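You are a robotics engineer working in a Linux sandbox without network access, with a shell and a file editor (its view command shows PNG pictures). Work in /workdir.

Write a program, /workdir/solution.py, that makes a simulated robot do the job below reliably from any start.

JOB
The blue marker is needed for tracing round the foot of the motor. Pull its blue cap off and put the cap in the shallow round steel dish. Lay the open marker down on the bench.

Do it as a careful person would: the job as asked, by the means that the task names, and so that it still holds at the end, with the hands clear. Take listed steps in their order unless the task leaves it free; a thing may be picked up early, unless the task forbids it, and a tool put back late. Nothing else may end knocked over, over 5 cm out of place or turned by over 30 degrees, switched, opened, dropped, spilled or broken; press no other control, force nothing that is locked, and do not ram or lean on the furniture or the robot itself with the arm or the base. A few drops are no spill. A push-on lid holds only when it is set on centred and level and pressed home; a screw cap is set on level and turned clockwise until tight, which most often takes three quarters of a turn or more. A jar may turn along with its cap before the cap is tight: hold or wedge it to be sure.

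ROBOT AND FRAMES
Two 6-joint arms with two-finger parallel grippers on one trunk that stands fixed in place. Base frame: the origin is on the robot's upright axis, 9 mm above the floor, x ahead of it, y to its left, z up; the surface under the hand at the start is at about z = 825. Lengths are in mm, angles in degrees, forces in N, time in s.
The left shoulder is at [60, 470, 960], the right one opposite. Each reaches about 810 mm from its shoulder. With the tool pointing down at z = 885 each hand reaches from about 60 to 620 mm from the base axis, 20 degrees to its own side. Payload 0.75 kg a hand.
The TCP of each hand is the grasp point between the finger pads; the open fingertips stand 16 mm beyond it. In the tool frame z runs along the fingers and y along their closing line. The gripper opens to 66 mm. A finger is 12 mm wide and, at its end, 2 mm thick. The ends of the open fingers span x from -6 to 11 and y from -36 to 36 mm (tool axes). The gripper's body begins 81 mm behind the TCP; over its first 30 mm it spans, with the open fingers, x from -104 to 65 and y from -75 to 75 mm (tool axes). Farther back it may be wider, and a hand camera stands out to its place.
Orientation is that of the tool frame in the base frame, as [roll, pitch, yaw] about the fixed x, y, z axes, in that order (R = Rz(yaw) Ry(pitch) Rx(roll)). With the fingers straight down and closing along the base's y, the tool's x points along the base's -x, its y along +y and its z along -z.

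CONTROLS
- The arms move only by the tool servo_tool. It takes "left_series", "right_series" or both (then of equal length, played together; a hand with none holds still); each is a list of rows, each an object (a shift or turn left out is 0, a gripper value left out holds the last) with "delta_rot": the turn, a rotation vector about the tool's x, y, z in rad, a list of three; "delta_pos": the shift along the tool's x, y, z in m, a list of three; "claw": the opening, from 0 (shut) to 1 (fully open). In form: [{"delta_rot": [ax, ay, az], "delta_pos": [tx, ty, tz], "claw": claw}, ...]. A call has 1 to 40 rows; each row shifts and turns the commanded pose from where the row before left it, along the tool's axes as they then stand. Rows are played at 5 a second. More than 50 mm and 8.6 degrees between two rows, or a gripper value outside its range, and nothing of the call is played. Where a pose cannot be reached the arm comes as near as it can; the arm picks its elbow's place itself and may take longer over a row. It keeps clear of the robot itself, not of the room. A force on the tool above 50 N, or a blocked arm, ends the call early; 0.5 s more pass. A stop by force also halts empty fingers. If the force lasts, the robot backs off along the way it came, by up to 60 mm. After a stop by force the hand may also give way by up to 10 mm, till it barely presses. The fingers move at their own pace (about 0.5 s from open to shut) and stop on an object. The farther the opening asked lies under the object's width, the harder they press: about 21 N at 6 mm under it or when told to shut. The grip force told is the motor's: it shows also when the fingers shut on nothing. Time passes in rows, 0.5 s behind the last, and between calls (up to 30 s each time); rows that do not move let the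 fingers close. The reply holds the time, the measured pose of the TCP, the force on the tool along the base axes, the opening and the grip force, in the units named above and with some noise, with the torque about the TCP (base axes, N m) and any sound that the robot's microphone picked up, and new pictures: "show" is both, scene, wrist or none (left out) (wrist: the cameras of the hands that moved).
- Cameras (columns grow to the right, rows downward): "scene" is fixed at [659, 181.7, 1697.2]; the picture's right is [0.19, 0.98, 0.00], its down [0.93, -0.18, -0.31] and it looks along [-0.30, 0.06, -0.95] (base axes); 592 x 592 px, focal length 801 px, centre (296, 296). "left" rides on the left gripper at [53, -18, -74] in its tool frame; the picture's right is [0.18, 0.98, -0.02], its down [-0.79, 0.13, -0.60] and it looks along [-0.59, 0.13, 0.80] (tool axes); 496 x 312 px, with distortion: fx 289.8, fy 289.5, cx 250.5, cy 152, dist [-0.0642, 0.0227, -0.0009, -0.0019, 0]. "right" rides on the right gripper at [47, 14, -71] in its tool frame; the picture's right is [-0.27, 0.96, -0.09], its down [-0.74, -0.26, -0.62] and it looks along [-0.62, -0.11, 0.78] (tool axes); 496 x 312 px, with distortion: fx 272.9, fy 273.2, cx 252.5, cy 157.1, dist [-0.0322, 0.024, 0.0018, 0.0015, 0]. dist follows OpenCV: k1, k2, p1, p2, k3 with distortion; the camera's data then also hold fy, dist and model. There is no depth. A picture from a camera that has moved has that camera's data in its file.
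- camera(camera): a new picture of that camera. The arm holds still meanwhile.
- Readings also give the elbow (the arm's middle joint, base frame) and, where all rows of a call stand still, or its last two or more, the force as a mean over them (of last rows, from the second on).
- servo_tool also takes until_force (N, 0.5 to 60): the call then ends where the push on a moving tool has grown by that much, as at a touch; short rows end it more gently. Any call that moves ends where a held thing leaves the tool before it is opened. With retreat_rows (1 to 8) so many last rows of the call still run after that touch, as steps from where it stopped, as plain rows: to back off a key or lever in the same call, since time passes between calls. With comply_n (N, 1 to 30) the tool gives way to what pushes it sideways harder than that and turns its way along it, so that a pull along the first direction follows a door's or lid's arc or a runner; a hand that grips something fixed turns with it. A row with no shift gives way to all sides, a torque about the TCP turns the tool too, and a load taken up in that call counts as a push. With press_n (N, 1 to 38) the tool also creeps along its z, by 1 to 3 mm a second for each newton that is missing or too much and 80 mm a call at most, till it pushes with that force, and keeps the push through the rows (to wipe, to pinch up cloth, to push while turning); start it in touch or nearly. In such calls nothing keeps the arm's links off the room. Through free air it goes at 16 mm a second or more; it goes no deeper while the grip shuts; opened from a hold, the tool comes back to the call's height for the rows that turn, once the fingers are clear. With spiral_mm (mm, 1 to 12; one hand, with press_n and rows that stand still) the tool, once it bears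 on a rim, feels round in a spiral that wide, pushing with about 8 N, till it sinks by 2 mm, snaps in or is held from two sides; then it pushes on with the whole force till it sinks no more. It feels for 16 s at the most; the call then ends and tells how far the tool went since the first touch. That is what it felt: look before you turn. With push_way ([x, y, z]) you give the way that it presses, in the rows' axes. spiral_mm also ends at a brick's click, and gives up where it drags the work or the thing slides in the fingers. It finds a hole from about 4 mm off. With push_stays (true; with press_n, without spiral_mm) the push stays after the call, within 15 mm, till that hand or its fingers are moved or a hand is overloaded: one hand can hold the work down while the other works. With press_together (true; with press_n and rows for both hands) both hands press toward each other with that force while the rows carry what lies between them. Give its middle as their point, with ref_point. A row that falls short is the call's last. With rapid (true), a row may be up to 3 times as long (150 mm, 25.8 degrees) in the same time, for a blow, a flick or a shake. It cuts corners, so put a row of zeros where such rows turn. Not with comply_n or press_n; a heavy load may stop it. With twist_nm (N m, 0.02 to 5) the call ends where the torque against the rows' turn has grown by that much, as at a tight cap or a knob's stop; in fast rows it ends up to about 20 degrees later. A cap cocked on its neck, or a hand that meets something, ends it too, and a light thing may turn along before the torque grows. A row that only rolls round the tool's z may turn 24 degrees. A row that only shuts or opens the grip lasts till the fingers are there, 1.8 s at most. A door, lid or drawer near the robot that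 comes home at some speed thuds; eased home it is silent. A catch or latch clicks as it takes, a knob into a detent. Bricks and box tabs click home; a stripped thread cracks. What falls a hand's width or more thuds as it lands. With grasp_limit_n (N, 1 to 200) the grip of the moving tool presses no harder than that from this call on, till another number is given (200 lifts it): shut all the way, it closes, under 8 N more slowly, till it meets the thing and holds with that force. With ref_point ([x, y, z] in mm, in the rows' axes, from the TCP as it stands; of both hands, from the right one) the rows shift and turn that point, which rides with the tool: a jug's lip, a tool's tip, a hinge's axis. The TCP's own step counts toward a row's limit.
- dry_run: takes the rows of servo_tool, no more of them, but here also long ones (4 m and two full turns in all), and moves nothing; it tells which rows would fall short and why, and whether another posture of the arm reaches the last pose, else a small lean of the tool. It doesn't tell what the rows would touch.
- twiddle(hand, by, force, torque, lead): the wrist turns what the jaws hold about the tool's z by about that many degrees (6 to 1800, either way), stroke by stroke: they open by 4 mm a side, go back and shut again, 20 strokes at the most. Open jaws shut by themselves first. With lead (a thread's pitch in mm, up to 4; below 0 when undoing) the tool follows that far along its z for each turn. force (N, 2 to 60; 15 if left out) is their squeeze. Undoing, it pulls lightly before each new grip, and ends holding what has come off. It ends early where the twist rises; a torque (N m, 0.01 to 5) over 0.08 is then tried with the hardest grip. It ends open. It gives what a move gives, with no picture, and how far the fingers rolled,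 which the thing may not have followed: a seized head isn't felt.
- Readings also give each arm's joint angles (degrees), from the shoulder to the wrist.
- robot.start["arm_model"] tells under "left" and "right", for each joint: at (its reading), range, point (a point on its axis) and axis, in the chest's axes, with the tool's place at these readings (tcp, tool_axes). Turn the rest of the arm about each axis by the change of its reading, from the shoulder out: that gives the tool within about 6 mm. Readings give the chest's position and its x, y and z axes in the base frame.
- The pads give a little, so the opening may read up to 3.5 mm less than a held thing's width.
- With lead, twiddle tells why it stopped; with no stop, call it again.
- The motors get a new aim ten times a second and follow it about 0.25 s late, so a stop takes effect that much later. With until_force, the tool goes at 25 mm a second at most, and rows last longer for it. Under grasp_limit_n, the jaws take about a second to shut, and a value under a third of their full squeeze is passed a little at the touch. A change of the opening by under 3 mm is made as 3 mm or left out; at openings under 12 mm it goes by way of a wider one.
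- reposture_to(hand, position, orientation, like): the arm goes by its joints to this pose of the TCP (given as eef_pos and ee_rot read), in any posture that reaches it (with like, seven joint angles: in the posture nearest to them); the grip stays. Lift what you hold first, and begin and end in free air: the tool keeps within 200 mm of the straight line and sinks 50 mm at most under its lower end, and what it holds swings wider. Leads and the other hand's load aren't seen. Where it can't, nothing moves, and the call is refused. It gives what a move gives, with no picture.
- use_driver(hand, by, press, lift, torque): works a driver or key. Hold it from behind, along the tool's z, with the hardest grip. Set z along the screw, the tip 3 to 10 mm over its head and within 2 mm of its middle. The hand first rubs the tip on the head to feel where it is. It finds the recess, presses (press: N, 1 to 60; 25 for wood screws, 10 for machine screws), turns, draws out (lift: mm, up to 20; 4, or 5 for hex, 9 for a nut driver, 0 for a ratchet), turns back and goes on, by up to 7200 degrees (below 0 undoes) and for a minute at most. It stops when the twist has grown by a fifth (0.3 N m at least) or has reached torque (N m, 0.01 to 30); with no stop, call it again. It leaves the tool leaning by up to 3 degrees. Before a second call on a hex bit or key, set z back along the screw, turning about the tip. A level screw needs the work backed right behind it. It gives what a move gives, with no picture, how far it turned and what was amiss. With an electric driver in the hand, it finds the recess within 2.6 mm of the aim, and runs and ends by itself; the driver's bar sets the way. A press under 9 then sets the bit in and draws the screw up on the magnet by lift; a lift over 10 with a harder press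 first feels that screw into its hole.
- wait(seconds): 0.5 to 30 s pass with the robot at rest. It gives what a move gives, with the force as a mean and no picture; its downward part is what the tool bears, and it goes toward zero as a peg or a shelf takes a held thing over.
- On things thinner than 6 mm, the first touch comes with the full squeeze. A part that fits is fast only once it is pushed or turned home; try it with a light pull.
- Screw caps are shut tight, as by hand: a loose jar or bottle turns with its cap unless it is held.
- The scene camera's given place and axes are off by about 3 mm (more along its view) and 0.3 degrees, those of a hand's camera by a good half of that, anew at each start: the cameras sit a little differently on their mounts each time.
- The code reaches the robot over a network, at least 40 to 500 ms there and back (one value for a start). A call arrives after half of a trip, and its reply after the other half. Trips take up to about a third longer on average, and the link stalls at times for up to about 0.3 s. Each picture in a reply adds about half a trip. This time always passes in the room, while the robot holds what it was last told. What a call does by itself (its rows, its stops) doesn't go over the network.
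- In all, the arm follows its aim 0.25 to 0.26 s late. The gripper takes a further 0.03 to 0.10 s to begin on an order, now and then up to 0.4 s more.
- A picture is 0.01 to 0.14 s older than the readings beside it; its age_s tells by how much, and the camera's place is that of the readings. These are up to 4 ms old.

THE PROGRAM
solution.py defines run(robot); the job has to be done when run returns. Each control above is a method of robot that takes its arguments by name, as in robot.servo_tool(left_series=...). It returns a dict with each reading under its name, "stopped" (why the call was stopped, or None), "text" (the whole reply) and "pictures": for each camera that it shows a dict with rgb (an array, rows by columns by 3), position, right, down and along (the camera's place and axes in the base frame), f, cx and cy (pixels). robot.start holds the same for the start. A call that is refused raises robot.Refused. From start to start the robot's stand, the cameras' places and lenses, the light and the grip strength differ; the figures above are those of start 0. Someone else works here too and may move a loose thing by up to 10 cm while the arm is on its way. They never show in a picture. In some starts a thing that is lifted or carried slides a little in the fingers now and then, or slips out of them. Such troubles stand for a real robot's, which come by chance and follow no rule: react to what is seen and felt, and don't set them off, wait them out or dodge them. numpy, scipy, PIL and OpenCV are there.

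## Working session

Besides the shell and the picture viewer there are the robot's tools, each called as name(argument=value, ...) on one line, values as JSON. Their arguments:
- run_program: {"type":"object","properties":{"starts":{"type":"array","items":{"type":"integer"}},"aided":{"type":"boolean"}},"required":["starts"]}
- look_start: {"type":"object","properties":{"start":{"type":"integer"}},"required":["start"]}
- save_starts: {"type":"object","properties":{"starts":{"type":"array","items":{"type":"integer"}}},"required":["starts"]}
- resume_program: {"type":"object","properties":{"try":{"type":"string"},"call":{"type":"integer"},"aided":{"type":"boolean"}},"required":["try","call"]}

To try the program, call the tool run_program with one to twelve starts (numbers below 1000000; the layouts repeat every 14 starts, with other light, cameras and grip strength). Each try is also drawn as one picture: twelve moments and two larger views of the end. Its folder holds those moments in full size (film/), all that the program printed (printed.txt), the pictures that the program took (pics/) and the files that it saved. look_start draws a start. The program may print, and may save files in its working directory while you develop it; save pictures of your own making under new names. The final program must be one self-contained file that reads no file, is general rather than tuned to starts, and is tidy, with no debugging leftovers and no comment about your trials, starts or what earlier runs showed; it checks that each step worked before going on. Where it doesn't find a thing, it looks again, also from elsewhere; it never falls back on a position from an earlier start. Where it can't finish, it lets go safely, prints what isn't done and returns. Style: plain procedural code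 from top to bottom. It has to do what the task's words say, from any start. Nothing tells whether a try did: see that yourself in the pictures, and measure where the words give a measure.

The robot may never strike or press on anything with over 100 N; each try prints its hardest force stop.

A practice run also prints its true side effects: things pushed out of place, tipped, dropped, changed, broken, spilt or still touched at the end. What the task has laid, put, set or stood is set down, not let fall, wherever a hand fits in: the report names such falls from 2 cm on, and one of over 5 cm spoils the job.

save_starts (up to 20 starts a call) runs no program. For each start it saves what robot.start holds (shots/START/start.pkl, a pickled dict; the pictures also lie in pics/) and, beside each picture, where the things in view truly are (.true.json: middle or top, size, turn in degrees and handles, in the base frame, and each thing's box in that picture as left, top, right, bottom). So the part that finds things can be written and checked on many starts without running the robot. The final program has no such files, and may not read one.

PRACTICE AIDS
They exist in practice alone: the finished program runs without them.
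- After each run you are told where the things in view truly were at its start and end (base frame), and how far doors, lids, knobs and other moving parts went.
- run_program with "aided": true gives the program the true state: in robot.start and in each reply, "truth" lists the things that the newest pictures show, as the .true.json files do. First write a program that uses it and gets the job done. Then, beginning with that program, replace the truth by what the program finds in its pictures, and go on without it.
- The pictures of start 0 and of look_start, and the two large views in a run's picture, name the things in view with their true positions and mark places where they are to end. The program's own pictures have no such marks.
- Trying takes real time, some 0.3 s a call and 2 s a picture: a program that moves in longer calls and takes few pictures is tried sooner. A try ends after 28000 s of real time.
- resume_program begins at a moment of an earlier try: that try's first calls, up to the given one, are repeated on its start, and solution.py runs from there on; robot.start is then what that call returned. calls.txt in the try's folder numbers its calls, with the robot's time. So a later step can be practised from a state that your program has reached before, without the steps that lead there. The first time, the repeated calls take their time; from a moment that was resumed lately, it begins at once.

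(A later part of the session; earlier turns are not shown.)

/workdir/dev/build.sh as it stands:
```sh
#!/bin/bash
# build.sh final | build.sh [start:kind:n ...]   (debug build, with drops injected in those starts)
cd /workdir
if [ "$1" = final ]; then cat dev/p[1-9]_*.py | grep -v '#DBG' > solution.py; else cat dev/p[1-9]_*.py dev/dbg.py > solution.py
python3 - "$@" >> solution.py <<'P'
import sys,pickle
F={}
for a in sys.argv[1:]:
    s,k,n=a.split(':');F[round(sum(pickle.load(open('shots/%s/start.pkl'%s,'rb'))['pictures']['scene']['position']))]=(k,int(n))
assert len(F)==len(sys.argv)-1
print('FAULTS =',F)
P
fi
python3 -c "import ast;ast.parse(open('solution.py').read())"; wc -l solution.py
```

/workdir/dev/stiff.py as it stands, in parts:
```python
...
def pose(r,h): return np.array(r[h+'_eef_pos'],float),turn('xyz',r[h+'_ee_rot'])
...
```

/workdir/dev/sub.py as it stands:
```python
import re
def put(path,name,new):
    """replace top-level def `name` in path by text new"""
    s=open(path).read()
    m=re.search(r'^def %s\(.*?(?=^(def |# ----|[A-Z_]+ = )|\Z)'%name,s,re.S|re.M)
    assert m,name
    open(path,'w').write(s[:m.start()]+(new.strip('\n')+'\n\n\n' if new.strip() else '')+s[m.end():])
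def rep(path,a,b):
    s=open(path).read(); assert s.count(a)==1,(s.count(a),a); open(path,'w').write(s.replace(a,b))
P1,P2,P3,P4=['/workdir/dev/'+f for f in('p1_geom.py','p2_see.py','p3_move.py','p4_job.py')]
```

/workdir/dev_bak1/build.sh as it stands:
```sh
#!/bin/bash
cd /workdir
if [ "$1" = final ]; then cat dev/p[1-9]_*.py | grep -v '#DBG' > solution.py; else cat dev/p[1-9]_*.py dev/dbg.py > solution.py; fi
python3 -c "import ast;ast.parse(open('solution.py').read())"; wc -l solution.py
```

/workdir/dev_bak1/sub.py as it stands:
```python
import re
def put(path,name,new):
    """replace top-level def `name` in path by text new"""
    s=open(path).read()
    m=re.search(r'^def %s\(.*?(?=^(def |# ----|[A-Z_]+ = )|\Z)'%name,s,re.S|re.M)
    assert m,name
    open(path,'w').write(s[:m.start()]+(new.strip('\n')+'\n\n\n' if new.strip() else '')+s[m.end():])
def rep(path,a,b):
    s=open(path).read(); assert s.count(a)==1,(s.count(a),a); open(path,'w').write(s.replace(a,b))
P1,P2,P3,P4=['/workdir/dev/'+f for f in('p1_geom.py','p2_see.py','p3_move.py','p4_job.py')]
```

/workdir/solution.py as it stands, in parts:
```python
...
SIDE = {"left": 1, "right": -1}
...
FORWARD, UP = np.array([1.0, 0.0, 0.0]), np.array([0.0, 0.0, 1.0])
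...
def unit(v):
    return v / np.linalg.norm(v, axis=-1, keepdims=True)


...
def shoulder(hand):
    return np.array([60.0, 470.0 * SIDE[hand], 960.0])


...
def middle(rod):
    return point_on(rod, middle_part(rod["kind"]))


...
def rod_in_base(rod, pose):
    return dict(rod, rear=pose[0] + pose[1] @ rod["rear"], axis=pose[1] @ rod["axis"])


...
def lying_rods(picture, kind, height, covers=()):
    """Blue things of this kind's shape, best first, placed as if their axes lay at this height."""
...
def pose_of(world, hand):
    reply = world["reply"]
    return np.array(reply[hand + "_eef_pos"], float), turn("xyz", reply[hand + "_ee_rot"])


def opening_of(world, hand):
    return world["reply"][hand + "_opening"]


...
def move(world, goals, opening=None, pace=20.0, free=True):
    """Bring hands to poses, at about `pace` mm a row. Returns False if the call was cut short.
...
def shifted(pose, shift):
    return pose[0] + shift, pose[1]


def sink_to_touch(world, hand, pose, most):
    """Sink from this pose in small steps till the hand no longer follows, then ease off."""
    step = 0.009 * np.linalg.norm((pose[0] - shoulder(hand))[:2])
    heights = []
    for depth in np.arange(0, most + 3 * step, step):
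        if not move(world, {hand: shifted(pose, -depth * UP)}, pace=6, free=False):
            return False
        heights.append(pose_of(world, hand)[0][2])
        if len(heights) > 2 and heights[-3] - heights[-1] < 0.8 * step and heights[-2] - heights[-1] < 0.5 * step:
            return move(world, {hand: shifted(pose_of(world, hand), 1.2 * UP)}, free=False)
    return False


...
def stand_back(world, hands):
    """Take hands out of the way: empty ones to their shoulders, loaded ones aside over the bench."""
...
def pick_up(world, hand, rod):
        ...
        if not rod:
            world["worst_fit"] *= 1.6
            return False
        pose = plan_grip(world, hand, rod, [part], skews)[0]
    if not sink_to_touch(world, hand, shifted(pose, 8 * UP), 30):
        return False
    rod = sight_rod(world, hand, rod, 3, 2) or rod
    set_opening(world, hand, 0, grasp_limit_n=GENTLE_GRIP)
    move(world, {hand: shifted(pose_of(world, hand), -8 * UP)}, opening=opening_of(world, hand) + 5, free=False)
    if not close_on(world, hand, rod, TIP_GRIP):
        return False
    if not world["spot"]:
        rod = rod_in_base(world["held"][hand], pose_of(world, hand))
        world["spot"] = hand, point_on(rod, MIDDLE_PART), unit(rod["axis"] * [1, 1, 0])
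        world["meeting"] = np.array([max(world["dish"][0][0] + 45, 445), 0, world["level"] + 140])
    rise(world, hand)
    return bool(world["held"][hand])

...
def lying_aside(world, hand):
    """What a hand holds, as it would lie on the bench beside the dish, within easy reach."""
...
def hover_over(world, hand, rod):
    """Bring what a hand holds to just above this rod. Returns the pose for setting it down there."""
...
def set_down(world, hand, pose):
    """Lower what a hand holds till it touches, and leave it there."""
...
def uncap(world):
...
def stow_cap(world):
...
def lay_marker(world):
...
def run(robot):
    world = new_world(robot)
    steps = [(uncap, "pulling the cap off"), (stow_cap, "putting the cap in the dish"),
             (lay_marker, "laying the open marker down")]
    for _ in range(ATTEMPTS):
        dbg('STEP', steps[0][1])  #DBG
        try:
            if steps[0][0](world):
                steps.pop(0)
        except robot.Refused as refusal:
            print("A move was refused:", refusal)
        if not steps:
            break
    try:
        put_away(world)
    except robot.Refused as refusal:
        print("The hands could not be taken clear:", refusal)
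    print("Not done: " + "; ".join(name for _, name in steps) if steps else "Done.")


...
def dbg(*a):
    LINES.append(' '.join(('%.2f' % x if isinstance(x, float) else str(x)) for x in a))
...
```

```bash
cd /workdir && sed -n '/INJECT/,/STEP lay/p' runs/021_start14/dbg.txt | sed 's/truth rker [^/]*\/[0-9]*//; s/ lag \[[^]]*\]//' | cut -c1-190 | uniq | head -44
```

```text
INJECT drop cap [301.  412.7 998.2]
   dish [385 389 844] -99/0  cap [298 434 832] 73/90
LOST left cap
#43 t79 l [353.1 400.8 925.3] err [-1.3  0.4  1.7] F [-10   2   0] op 0.00 
  dish [382.  394.  857.3] 76.00 0.74
STEP putting the cap in the dish
    cap [298 434 832] 73/90 dish [385 389 844] -99/0
#45 t82 l [ 270.   400.  1015.3] err [-0.4  0.  -0.4] F [ 3  1 -8] op 66.00 
  loose cap [([284.0, 446.0, 805.0], 121, [0.86, 0.79])]
#47 t84 l [258.8 448.5 995.3] err [ 0.2 -0.3  0.8] F [ 8 -1  5] op 66.00 
  loose cap [([310.0, 434.0, 805.0], 148, [1.0, 0.51])]
  fit#48 l cap [294.6 435.8 836.6] moved [0. 0. 0.] head -13.7 dip 0.8 share 1.00 tool [ 50.1  -3.  152.3] [-96. -13.  25.]
#49 t87 l [257.9 441.2 935.3] err [-0.  -1.7  2.7] F [-2  2  7] op 66.00 
  loose cap [([315.0, 435.0, 805.0], 145, [1.0, 1.02])]
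  fit#50 l cap [301.  435.5 825.7] moved [0. 0. 0.] head 164.1 dip -1.0 share 1.00 tool [-55.4  -3.5 131.1] [ 96.  13. -25.]
  dish [382.  394.  857.3] 76.00 0.88
plan left lean 10 roll 6 skew 180 part 0.87 cost 2 room 20 over 0.0
#51 t90 l [266.2 441.4 935.1] err [-0.2  0.7  0.1] F [-9 -2 -4] op 66.00 
#52 t92 l [286.  438.6 883.1] err [0.1 0.2 0.7] F [1 1 8] op 66.00 
  fitness 2.57
  fit#53 l cap [300.3 433.2 826.3] moved [-0.8 -2.3  0.6] head 163.9 dip -1.9 share 1.00 tool [-49.    4.2  66.4] [ 99.   0. -16.]
plan left lean 10 roll 6 skew 180 part 0.87 cost 1 room 21 over 0.1
#54 t94 l [299.9 434.3 857.7] err [-0.4  0.5 -1. ] F [-2  1  6] op 34.10 
  fitness 3.13
  fit#55 l cap [300.3 432.5 826.7] moved [-0.  -0.7  0.4] head 163.9 dip -2.4 share 1.00 tool [-40.3   1.   37. ] [ 99.   0. -16.]
plan left lean 10 roll 6 skew 180 part 0.87 cost 2 room 21 over 0.4
#56 t96 l [299.9 433.6 844.1] err [ 0.4  0.8 -0.5] F [1 2 8] op 34.10 
#57 t98 l [299.9 433.6 841.9] err [0.6 0.9 1.5] F [-3  2 17] op 33.90 
    cap [298 434 832] 73/90 dish [385 389 844] -99/0
#58 t99 l [299.9 433.6 839.7] err [0.8 1.1 3.4] F [-5  4 27] op 33.70 
    cap [298 434 832] 73/90 dish [385 389 844] -99/0
#59 t101 l [300.7 434.7 844.3] err [-0.6  0.1 -0.7] F [ 4 -1 -8] op 33.90 
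  fit#60 l cap [301.  432.1 826.6] moved [ 0.7 -0.3 -0.1] head 164.0 dip -2.0 share 1.00 tool [-42.5  -0.4  25.6] [ 98.  -0. -19.]
    cap [298 435 832] 72/90 dish [385 389 844] -99/0
opening t103.6 left 0 15.80 6.80 [300.7 434.8 845.1] [ 5. -1.  0.] None
    cap [298 435 832] 72/90 dish [385 389 844] -99/0
#62 t105 l [300.7 434.8 837.1] err [1.  0.7 5.1] F [-11   6  40] op 20.20 
  TEXT ['stopped in row 1 (left hand): the force on the tool passed its limit at 59 N (the readings are from after the stop); the commanded pose is now the measured one']
    cap [300 438 833] 72/90 dish [385 389 844] -99/0
opening t106.1 left 0 15.40 25.30 [301.8 437.4 842.6] [-5.  0.  2.] stopped in row 1 (left hand): the force on the tool passed its limit at 59 N (the readings are from after the stop); the c
held left 0.87 off [ 1.4 -3.8  6.7] lean 11.89
    cap [297 440 860] 72/90 dish [385 389 844] -99/0
#64 t108 l [295.9 438.2 870.3] err [3.3 1.6 0.1] F [  2  -1 -12] op 15.40 
    cap [257 443 920] 72/91 dish [385 389 844] -99/0
```

```bash
cd /workdir/dev && python3 - <<'E'
from sub import *
rep(P3,'''def sink_to_touch(world, hand, pose, most):
    """Sink from this pose in small steps till the hand no longer follows, then ease off."""
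    step = 0.009 * np.linalg.norm((pose[0] - shoulder(hand))[:2])
''','''def light_press(hand, pose):
    """How far a command may lie below what the hand touches; the arm is the softer the farther it reaches."""
    return 0.009 * np.linalg.norm((pose[0] - shoulder(hand))[:2])


def sink_to_touch(world, hand, pose, most):
    """Sink from this pose in small steps till the hand no longer follows, then ease off."""
    step = light_press(hand, pose)
''')
rep(P4,'''    move(world, {hand: shifted(pose_of(world, hand), -8 * UP)}, opening=opening_of(world, hand) + 5, free=False)
''','''    settled = shifted(pose_of(world, hand), -min(8, 1.45 * light_press(hand, pose)) * UP)
    move(world, {hand: settled}, opening=opening_of(world, hand) + 5, free=False)
''')
E
cd .. && bash dev/build.sh final && python3 - <<'E'
s=open('/workdir/solution.py').read().rstrip('\n')+'\n'
open('/workdir/solution.py','w').write(s)
E
grep -n "dbg\|ALL\b\|open(\|pickle\|truth\|imwrite" solution.py; awk 'length>120{print FILENAME": "FNR": "length}' solution.py; python3 -m pyflakes solution.py 2>&1 | head; sed -n '/^# -* gripping/,$p' solution.py
```

```text
1000 solution.py
solution.py: 647: 122
python3.13: No module named pyflakes
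# ---------------------------------------------------------------- gripping

def grip_axes(hand, forward, lean, roll, skew=0.0):
    """Tool axes for a grip across a rod: leaning along it, rolled and skewed to the hand's own side."""
    angles = np.broadcast_arrays(-skew * SIDE[hand], -roll * SIDE[hand], 180.0 - lean)
    return axes_along(forward) @ turn("ZXY", np.array(angles).T)


def grip_pose(point, axes, grip):
    return point - axes @ grip, axes


def outward(hand, place):
    return unit((place - shoulder(hand)) * [1, 1, 0])


def lean_of(held):
    return np.degrees(np.arctan(-held["axis"][2] / held["axis"][0]))


def away_from(axis, pose):
    """The way from a rod's axis straight out toward the hand that grips it."""
    return unit(axis * (pose[1][:, 2] @ axis) - pose[1][:, 2])


def holder_of(world, kind):
    return next((hand for hand, rod in world["held"].items() if rod and rod["kind"] == kind), None)


def clearance(world, hand, poses, floor):
    """For a stack of poses: how near the hand's body and camera come to the dish's rim or the bench."""
    balls = np.vstack([HAND_BALLS, np.r_[world["camera"][hand], 14]])
    centres = poses[0][:, None] + balls[:, :3] @ poses[1].swapaxes(1, 2)
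    rim, radius = world["dish"]
    beside = np.linalg.norm((centres - rim)[..., :2], axis=2) - radius
    above = np.maximum(centres[..., 2] - rim[2], 0)
    return np.min(np.minimum(np.hypot(beside, above), centres[..., 2] - floor) - balls[:, 3], axis=1)


def plan_grip(world, hand, rod, parts, skews, wanted_lean=None):
    """The best pose for the fingertips round a lying rod: within reach, clear of the dish, little turned."""
    lean, roll, skew, part = np.array(list(itertools.product(range(8, 47, 2), range(-15, 16, 3), skews, parts))).T
    poses = grip_pose(point_on(rod, part[:, None]), grip_axes(hand, rod["axis"], lean, roll, skew), TIP_GRIP)
    room, over = clearance(world, hand, poses, middle(rod)[2] + 5), overreach(hand, poses)
    wanted_lean = wanted_lean or (12 if rod["kind"] == "cap" else 33)
    cost = (((lean - wanted_lean) / 4) ** 2 + (roll / 8) ** 2 + (np.sin(np.radians(skew)) / 0.09) ** 2
            + ((part - parts[0]) / 0.03) ** 2 + (2 * over) ** 2 + ((25 - room).clip(0) / 4) ** 2)
    k = cost.argmin()
    return (poses[0][k], poses[1][k]), part[k], skew[k]


def close_on(world, hand, rod, grip):
    """Shut the fingers on a rod and note how it lies in them."""
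    set_opening(world, hand, 0, grasp_limit_n=FULL_GRIP)
    if not EMPTY_OPENING < opening_of(world, hand) < 0.18 * rod["length"]:
        set_opening(world, hand, 36)
        return False
    rod = rod_in_tool(rod, pose_of(world, hand))
    part = (grip - rod["rear"]) @ rod["axis"] / rod["length"]
    axis = unit(rod["axis"] * [1, 0, 1])
    world["held"][hand] = dict(rod, axis=axis, rear=grip - part * rod["length"] * axis, part=part)
    return True


def rise(world, hand):
    """Take a hand that is low over the bench up to where it can travel."""
    for height, back, pace in ((65, 6, 10), (125, 40, 20)):
        pose = pose_of(world, hand)
        climb = world["level"] + height - pose[0][2]
        if climb > 25:
            move(world, {hand: shifted(pose, climb * UP - back * outward(hand, pose[0]))}, pace=pace)


def stand_back(world, hands):
    """Take hands out of the way: empty ones to their shoulders, loaded ones aside over the bench."""
    goals = {}
    for hand in hands:
        rise(world, hand)
        if world["held"][hand]:
            goal = world["meeting"] + [-40, ASIDE * SIDE[hand], 30], grip_axes(hand, FORWARD, 15, 40)
        else:
            goal = np.array([270, 400 * SIDE[hand], world["level"] + 210]), turn("ZY", [-20 * SIDE[hand], 165])
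        if np.linalg.norm((goal[0] - pose_of(world, hand)[0])[:2]) > 25:
            goals[hand] = goal
    if goals:
        move(world, goals, opening=FULL_OPENING, pace=28)


# ---------------------------------------------------------------- finding things

def nearest_hand(hands, place):
    return min(hands, key=lambda hand: np.linalg.norm(place - shoulder(hand)))


def look_at(world, hand, place, height, behind=0.8):
    """A picture of a place from a hand's camera, taken from as near to it as the arm gets."""
    way = outward(hand, place)
    position = place - behind * height * way
    position[2] = world["level"] + height
    reach = np.linalg.norm((position - shoulder(hand))[:2])
    poses = [(position + (other - reach) * way, turn("ZY", [heading(way), 165])) for other in range(200, 660, 10)]
    pose = min(poses, key=lambda pose: np.linalg.norm(pose[0] - position) + 50 * overreach(hand, pose))
    move(world, {hand: pose}, opening=FULL_OPENING, pace=28)
    return photo(world, hand)


def search_places(world):
    """Places from which the hands' cameras cover the bench within reach."""
    return [np.array([x, y, world["level"]]) for x, y in
            ((620, 0), (640, 250), (660, 480), (420, 250), (420, 0), (420, -250), (660, -480), (640, -250))]


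def loose_rods(world, picture, kind, covers=()):
    """What a picture shows of this kind, leaving out what a hand holds and what has the wrong size."""
    rods = lying_rods(picture, kind, world["level"], covers)
    for hand, held in world["held"].items():
        if held:
            toward = middle(rod_in_base(held, pose_of(world, hand))) - picture["position"]
            rods = [rod for rod in rods if np.linalg.norm(np.cross(unit(middle(rod) - picture["position"]), toward)) > 75]
    if world["length"]:
        rods = [rod for rod in rods if 0.78 < rod["length"] / world["length"] < 1.45]
    return rods


def search(world, kind, hands=SIDE):
    """Find a thing that lies about. Returns the free hand next to it and the rod in its readings, or None."""
    stand_back(world, SIDE)
    scene = photo(world, "scene")
    free = [hand for hand in hands if not world["held"][hand]]
    sightings = loose_rods(world, scene, kind)[:2]
    for place, sighting in itertools.zip_longest([middle(rod) for rod in sightings] + search_places(world), sightings):
        for height in (190, 130):
            hand = nearest_hand(free, place)
            stand_back(world, [OTHER[hand]])
            picture = look_at(world, hand, place, height)
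            rods = loose_rods(world, picture, kind, finger_covers(world, hand))
            if not rods:
                break
            length = world["length"] or USUAL_LENGTH
            if sighting and not world["length"]:
                length, miss = length_from_two_views(scene, sighting, picture, rods[0])
                if miss > 35:
                    return None
            rod = rescaled(picture, rods[0], length / rods[0]["length"])
            place = middle(rod)
            if not world["length"]:
                world["level"] = place[2]
        else:
            world["length"] = length
            world["dish"] = find_dish(scene, world["level"] + RIM_HEIGHT, world["dish"]) or world["dish"]
            return hand, rod
    return None


def sight_dish(world, hand, place):
    """Look for the dish about a place, by the scene camera and by a hand's, from near and from farther back."""
    height = world["level"] + RIM_HEIGHT
    for behind in (0.4, 1.1):
        picture = look_at(world, hand, place, 190, behind)
        dish = find_dish(photo(world, "scene"), height, world["dish"]) or find_dish(picture, height, world["dish"])
        if dish:
            world["dish"] = dish
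            return True
    return False


def search_dish(world):
    for place in search_places(world):
        hand = nearest_hand(SIDE, place)
        stand_back(world, [OTHER[hand]])
        if sight_dish(world, hand, place):
            return


# ---------------------------------------------------------------- handling things

def plan_pick(world, hand, rod):
    """The best grip of a lying rod, either way round, or None if this hand cannot get at it."""
    parts = [CAP_PART] if rod["kind"] == "cap" else [MIDDLE_PART, MIDDLE_PART + 0.04, REAR_PART]
    plan = plan_grip(world, hand, rod, parts, np.r_[SKEWS, SKEWS + 180])
    return plan if reachable(hand, plan[0]) else None


def pick_up(world, hand, rod):
    """Take a lying rod with the fingertips and lift it.

    Two close looks check that it still lies there, less strictly each time it had to be found anew.
    A slow, light pinch draws it into line; then the fingers settle on the bench and grip.
    """
    plan = plan_pick(world, hand, rod)
    if not plan:
        return False
    pose, part, skew = plan
    skews = SKEWS + 180 * (skew > 90)
    move(world, {hand: shifted(pose, 100 * UP - 35 * outward(hand, pose[0]))})
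    for height, back, opening, shift in ((48, 15, FULL_OPENING, (6, 10, 8)), (22, 0, 34, 4)):
        move(world, {hand: shifted(pose, height * UP - back * outward(hand, pose[0]))}, opening=opening, pace=12)
        rod = sight_rod(world, hand, rod, shift, 3, worst=world["worst_fit"])
        if not rod:
            world["worst_fit"] *= 1.6
            return False
        pose = plan_grip(world, hand, rod, [part], skews)[0]
    if not sink_to_touch(world, hand, shifted(pose, 8 * UP), 30):
        return False
    rod = sight_rod(world, hand, rod, 3, 2) or rod
    set_opening(world, hand, 0, grasp_limit_n=GENTLE_GRIP)
    settled = shifted(pose_of(world, hand), -min(8, 1.45 * light_press(hand, pose)) * UP)
    move(world, {hand: settled}, opening=opening_of(world, hand) + 5, free=False)
    if not close_on(world, hand, rod, TIP_GRIP):
        return False
    if not world["spot"]:
        rod = rod_in_base(world["held"][hand], pose_of(world, hand))
        world["spot"] = hand, point_on(rod, MIDDLE_PART), unit(rod["axis"] * [1, 1, 0])
        world["meeting"] = np.array([max(world["dish"][0][0] + 45, 445), 0, world["level"] + 140])
    rise(world, hand)
    return bool(world["held"][hand])


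def plan_release(world, hand, rod):
    """The pose in which what a hand holds comes to lie as this rod."""
    held = world["held"][hand]
    return plan_grip(world, hand, rod, [held["part"]], [0 if held["axis"][0] < 0 else 180], lean_of(held) + 2.5)[0]


def lying_aside(world, hand):
    """What a hand holds, as it would lie on the bench beside the dish, within easy reach."""
    held, (rim, radius) = world["held"][hand], world["dish"]
    place = np.array([rim[0], ASIDE * SIDE[hand], world["level"] + 25])
    if abs(place[1] - rim[1]) < radius + 80:
        place[1] = rim[1] + (radius + 80) * SIDE[hand]
    return make_rod(held["kind"], place, -np.sign(held["axis"][0]) * FORWARD, held["length"])


def hover_over(world, hand, rod):
    """Bring what a hand holds to just above this rod. Returns the pose for setting it down there."""
    pose = plan_release(world, hand, rod)
    for height, back in ((world["level"] + 120 - pose[0][2], 35), (50, 0)):
        if world["held"][hand]:
            move(world, {hand: shifted(pose, height * UP - back * outward(hand, pose[0]))})
    return pose


def set_down(world, hand, pose):
    """Lower what a hand holds till it touches, and leave it there."""
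    if not world["held"][hand] or not sink_to_touch(world, hand, shifted(pose, 20 * UP), 50):
        return False
    world["held"][hand] = None
    set_opening(world, hand, 0.14 * world["length"] + 10)
    rise(world, hand)
    return True


def let_go(world, hand):
    """Leave a rod to the other hand."""
    pose, held = pose_of(world, hand), world["held"][hand]
    if held and world["held"][OTHER[hand]]:
        world["held"][hand] = None
        set_opening(world, hand, 44)
        move(world, {hand: shifted(pose, 70 * away_from(pose[1] @ held["axis"], pose))})


def plan_meeting(world, hand, part, lean):
    """Where the other hand is to hold its rod out, and from where this one first looks at it.

    The rod points ahead between the hands, turned so that no wrist is straight or twisted far.
    """
    holder = OTHER[hand]
    held = world["held"][holder]
    place = np.r_[min(world["meeting"][0], 495), world["meeting"][1:]]
    plans = []
    for swing, shift in itertools.product(range(-8, 25, 4), (0, 15, -15, 30)):
        ahead = turn("z", SIDE[hand] * swing)[:, 0]
        offer = grip_pose(place + shift * FORWARD, grip_axes(holder, ahead, lean_of(held), MEET_ROLL),
                          point_on(held, (part + held["part"]) / 2))
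        rod, axes = rod_in_base(held, offer), grip_axes(hand, ahead, lean, MEET_ROLL)
        view = grip_pose(point_on(rod, 0.4 + 0.25 * part), axes, np.array([-52.0, 0, 95]))
        grip = grip_pose(point_on(rod, part), axes, PAD_GRIP)
        cost = overreach(hand, shifted(grip, 50 * ahead)) + abs(shift) / 5 + abs(swing) / 20
        for each, pose in ((holder, offer), (hand, view), (hand, grip)):
            twist, bend = joints_of_pose(each, pose)[3:5]
            cost += 3 * overreach(each, pose) + max(0, 27 - bend) ** 2 / 10 + (SIDE[each] * twist / 30 + 3) ** 2
        plans.append((cost, offer, view))
    return min(plans, key=lambda plan: plan[0])[1:]


def take_over(world, hand, part=None, lean=10, grip=PAD_GRIP):
    """Grip the rod that the other hand holds out; with no part given, where its barrel is free."""
    holder = OTHER[hand]
    held = world["held"][holder]
    if not held:
        return False
    part = part or (REAR_PART if held["part"] > 0.33 else middle_part("barrel"))
    offer, view = plan_meeting(world, hand, part, lean)
    if not move(world, {hand: view, holder: offer}, opening=FULL_OPENING):
        return False
    rod = sight_rod(world, hand, rod_in_base(held, offer), 20, 8)
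    for back in (30, 0, 0, None):
        if not rod or not world["held"][holder]:
            return False
        axes = grip_axes(hand, np.sign(rod["axis"][0]) * rod["axis"], lean, MEET_ROLL)
        pose = grip_pose(point_on(rod, part), axes, grip)
        miss = np.linalg.norm(pose[0] - pose_of(world, hand)[0])
        if miss < 4 or back is None:
            return miss < 9 and close_on(world, hand, rod, grip)
        move(world, {hand: shifted(pose, back * away_from(rod["axis"], pose))}, opening=50, pace=12)
        rod = sight_rod(world, hand, rod, 4, 3)


def fetch(world, hand, rod):
    """Pick a rod up. Where only the other hand gets at it, that one hands its load over and looks for itself."""
    other = OTHER[hand]
    if plan_pick(world, hand, rod) or not plan_pick(world, other, rod):
        return pick_up(world, hand, rod)
    if holder_of(world, "barrel") == other and take_over(world, hand):
        let_go(world, other)
    found = not world["held"][other] and search(world, rod["kind"], [other])
    return bool(found) and pick_up(world, *found)


def pull_apart(world, hand):
    """Draw the cap in this hand off the barrel in the other. Returns whether the two parted."""
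    holder, held = OTHER[hand], world["held"]
    starts = {each: pose_of(world, each) for each in SIDE}
    axis = unit(sum(starts[each][1] @ held[each]["axis"] for each in SIDE))
    parted = False
    for stroke in (35, 50):
        move(world, {hand: shifted(starts[hand], stroke * axis), holder: shifted(starts[holder], -stroke * axis)},
             pace=3, free=False)
        gained = (pose_of(world, hand)[0] - starts[hand][0] - pose_of(world, holder)[0] + starts[holder][0]) @ axis
        clear = gained > 50 and all(held.values())
        parted = parted or clear or "pop" in str(world["reply"].get("heard"))
        if clear or not all(held.values()):
            break
    for each, kind in ((hand, "cap"), (holder, "barrel")):
        if parted and held[each]:
            held[each]["kind"] = kind
    return parted


# ---------------------------------------------------------------- the job
# Each step starts from whatever the hands hold by then, so it can be tried again.

def uncap(world):
    held = world["held"]
    if not any(held.values()):
        found = search(world, "marker")
        if found and not world["dish"]:
            search_dish(world)
            return False
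        if not found or not fetch(world, *found):
            return False
    hand = nearest_hand(SIDE, world["dish"][0])
    holder = OTHER[hand]
    if not held[holder] and not take_over(world, holder):
        return False
    if held[hand] and held[hand]["part"] < CAP_PART - 0.08:
        let_go(world, hand)
    if not held[hand] and not take_over(world, hand, CAP_PART):
        return False
    if all(held.values()) and pull_apart(world, hand):
        return True
    if all(held.values()):
        let_go(world, holder if held[holder]["part"] > 0.33 else hand)
    return False


def lies_in(dish, rod):
    return np.linalg.norm((middle(rod) - dish[0])[:2]) < dish[1] - 10


def stow_cap(world):
    stand_back(world, [hand for hand in SIDE if hand != holder_of(world, "cap")])
    if not holder_of(world, "barrel"):
        found = search(world, "barrel")
        barrel_first = found and (lies_in(world["dish"], found[1]) or not holder_of(world, "cap"))
        if barrel_first and not fetch(world, *found):
            return False
    if not holder_of(world, "cap"):
        found = search(world, "cap")
        if found and lies_in(world["dish"], found[1]):
            return True
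        if not found or not fetch(world, *found):
            return False
    hand = holder_of(world, "cap")
    rise(world, hand)
    stand_back(world, [OTHER[hand]])
    if not sight_dish(world, hand, world["dish"][0]) or not world["held"][hand]:
        return False
    place = world["dish"][0] - 22 * UP
    axis = -np.sign(world["held"][hand]["axis"][0]) * outward(hand, place)
    cap = make_rod("cap", place, axis, world["length"])
    pose = hover_over(world, hand, cap)
    dish = find_dish(photo(world, "scene"), world["dish"][0][2], world["dish"])
    if dish and np.linalg.norm(dish[0] - world["dish"][0]) > 30:
        world["dish"] = dish
        return False
    if not set_down(world, hand, pose):
        return False
    sight_dish(world, hand, place)
    cap = sight_rod(world, hand, cap, (20, 20, 8), 30)
    return bool(cap) and lies_in(world["dish"], cap)


def lay_marker(world):
    if not holder_of(world, "barrel"):
        found = search(world, "barrel")
        if not found or not fetch(world, *found):
            return False
    hand, place, axis = world["spot"]
    if not world["held"][hand] and not take_over(world, hand, lean=30, grip=TIP_GRIP):
        return False
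    let_go(world, OTHER[hand])
    rise(world, hand)
    stand_back(world, [OTHER[hand]])
    held = world["held"][hand]
    if not held:
        return False
    way = -np.sign(held["axis"][0] * (axis @ outward(hand, place)))
    barrel = make_rod("barrel", place, way * axis, world["length"])
    if not reachable(hand, plan_release(world, hand, barrel)):
        barrel = lying_aside(world, hand)
    if not set_down(world, hand, hover_over(world, hand, barrel)):
        return False
    picture = look_at(world, hand, middle(barrel), 130)
    return bool(loose_rods(world, picture, "barrel", finger_covers(world, hand)))


def put_away(world):
    """Lay whatever the hands still hold on the bench, and take the hands clear."""
    if holder_of(world, "marker"):
        let_go(world, "left")
    stand_back(world, SIDE)
    for hand in SIDE:
        if world["held"][hand]:
            set_down(world, hand, hover_over(world, hand, lying_aside(world, hand)))
    stand_back(world, SIDE)


def new_world(robot):
    """All that the program knows: of the arms, of what they hold, and of the things on the bench."""
    world = {"robot": robot, "reply": robot.start, "aim": {}, "trail": {}, "camera": {},
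             "aim_guessed": dict.fromkeys(SIDE, False), "held": dict.fromkeys(SIDE),
             "length": None, "dish": None, "spot": None, "meeting": None, "worst_fit": 19.0}
    for hand in SIDE:
        position, axes = pose_of(world, hand)
        q = joints_of_pose(hand, (position, axes))
        sag = np.clip(q[1] + q[2] + q[4] - 180, 0, 1.3)
        world["aim"][hand] = pose_of_joints(hand, q - sag * np.array([0, 0.5, 0.5, 0, 0, 0]))
        world["trail"][hand] = FIRST_TRAIL.copy()
        picture = robot.start["pictures"][hand]
        world["camera"][hand] = (picture["position"] - 11 * picture["along"] - position) @ axes
    world["level"] = min(pose_of(world, hand)[0][2] for hand in SIDE) - 190
    return world


def run(robot):
    world = new_world(robot)
    steps = [(uncap, "pulling the cap off"), (stow_cap, "putting the cap in the dish"),
             (lay_marker, "laying the open marker down")]
    for _ in range(ATTEMPTS):
        try:
            if steps[0][0](world):
                steps.pop(0)
        except robot.Refused as refusal:
            print("A move was refused:", refusal)
        if not steps:
            break
    try:
        put_away(world)
    except robot.Refused as refusal:
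        print("The hands could not be taken clear:", refusal)
    print("Not done: " + "; ".join(name for _, name in steps) if steps else "Done.")
```

```bash
cd /workdir/dev && python3 - <<'E'
from sub import *
rep(P4,'''    rods = lying_rods(picture, kind, world["level"], covers)
    for hand, held in world["held"].items():
        if held:
            toward = middle(rod_in_base(held, pose_of(world, hand))) - picture["position"]
            rods = [rod for rod in rods if np.linalg.norm(np.cross(unit(middle(rod) - picture["position"]), toward)) > 75]
''','''    rods, eye = lying_rods(picture, kind, world["level"], covers), picture["position"]
    for hand, held in world["held"].items():
        if held:
            toward = middle(rod_in_base(held, pose_of(world, hand))) - eye
            rods = [rod for rod in rods if np.linalg.norm(np.cross(unit(middle(rod) - eye), toward)) > 75]
''')
rep(P4,'''def uncap(world):
''','''def uncap(world):
    """Pick the marker up, get its barrel into one hand and its cap into the one nearer the dish, and pull."""
''')
rep(P4,'''def stow_cap(world):
''','''def stow_cap(world):
    """Set the cap down in the middle of the dish and see that it lies there."""
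''')
rep(P4,'''def lay_marker(world):
''','''def lay_marker(world):
    """Lay the open marker where it was taken from, by the hand that took it, and see that it lies there."""
''')
rep(P4,'''    for hand in SIDE:
        if world["held"][hand]:
            set_down(world, hand, hover_over(world, hand, lying_aside(world, hand)))
    stand_back(world, SIDE)
''','''    for hand, _ in itertools.product(SIDE, range(3)):
        if world["held"][hand]:
            set_down(world, hand, hover_over(world, hand, lying_aside(world, hand)))
    stand_back(world, SIDE)
''')
rep(P4,'''        dbg('STEP', steps[0][1])  #DBG
        try:
            if steps[0][0](world):
                steps.pop(0)
        except robot.Refused as refusal:
            print("A move was refused:", refusal)
''','''        step, name = steps[0]
        dbg('STEP', name)  #DBG
        try:
            if step(world):
                steps.pop(0)
        except robot.Refused as refusal:
            print(f"A move was refused while {name}: {refusal}")
''')
E
cd .. && sed -i "s#then cat dev/p\[1-9\]_\*.py | grep -v '\#DBG' > solution.py;#then printf '%s\\\\n' \"\$(cat dev/p[1-9]_*.py | grep -v '\#DBG')\" > solution.py;#" dev/build.sh && bash dev/build.sh final && tail -3 solution.py | cat -A | cut -c1-60; grep -n "dbg\|ALL\b\|open(\|pickle\|truth\|imwrite" solution.py; awk 'length>120{print FNR": "length}' solution.py
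python3 - <<'E'
import ast,builtins
src=open('/workdir/solution.py').read();t=ast.parse(src)
names=[n.id for n in ast.walk(t) if isinstance(n,ast.Name) and isinstance(n.ctx,ast.Load)]
stored={n.id for n in ast.walk(t) if isinstance(n,ast.Name) and isinstance(n.ctx,ast.Store)}|{n.name for n in ast.walk(t) if isinstance(n,ast.FunctionDef)}|{a.arg for a in ast.walk(t) if isinstance(a,ast.arg)}
print('unused',sorted(stored-set(names)));print('undefined',sorted(set(names)-stored-set(dir(builtins))))
E
cp -r dev dev_bak2; md5sum solution.py
```

```text
1004 solution.py
    except robot.Refused as refusal:$
        print("The hands could not be taken clear:", refusal
    print("Not done: " + "; ".join(name for _, name in steps
unused ['_', 'run']
undefined ['Rotation', 'cv2', 'itertools', 'least_squares', 'np', 'refusal']
7dbc28aacdaea7b76c4e6c8028ec83e0  solution.py
```

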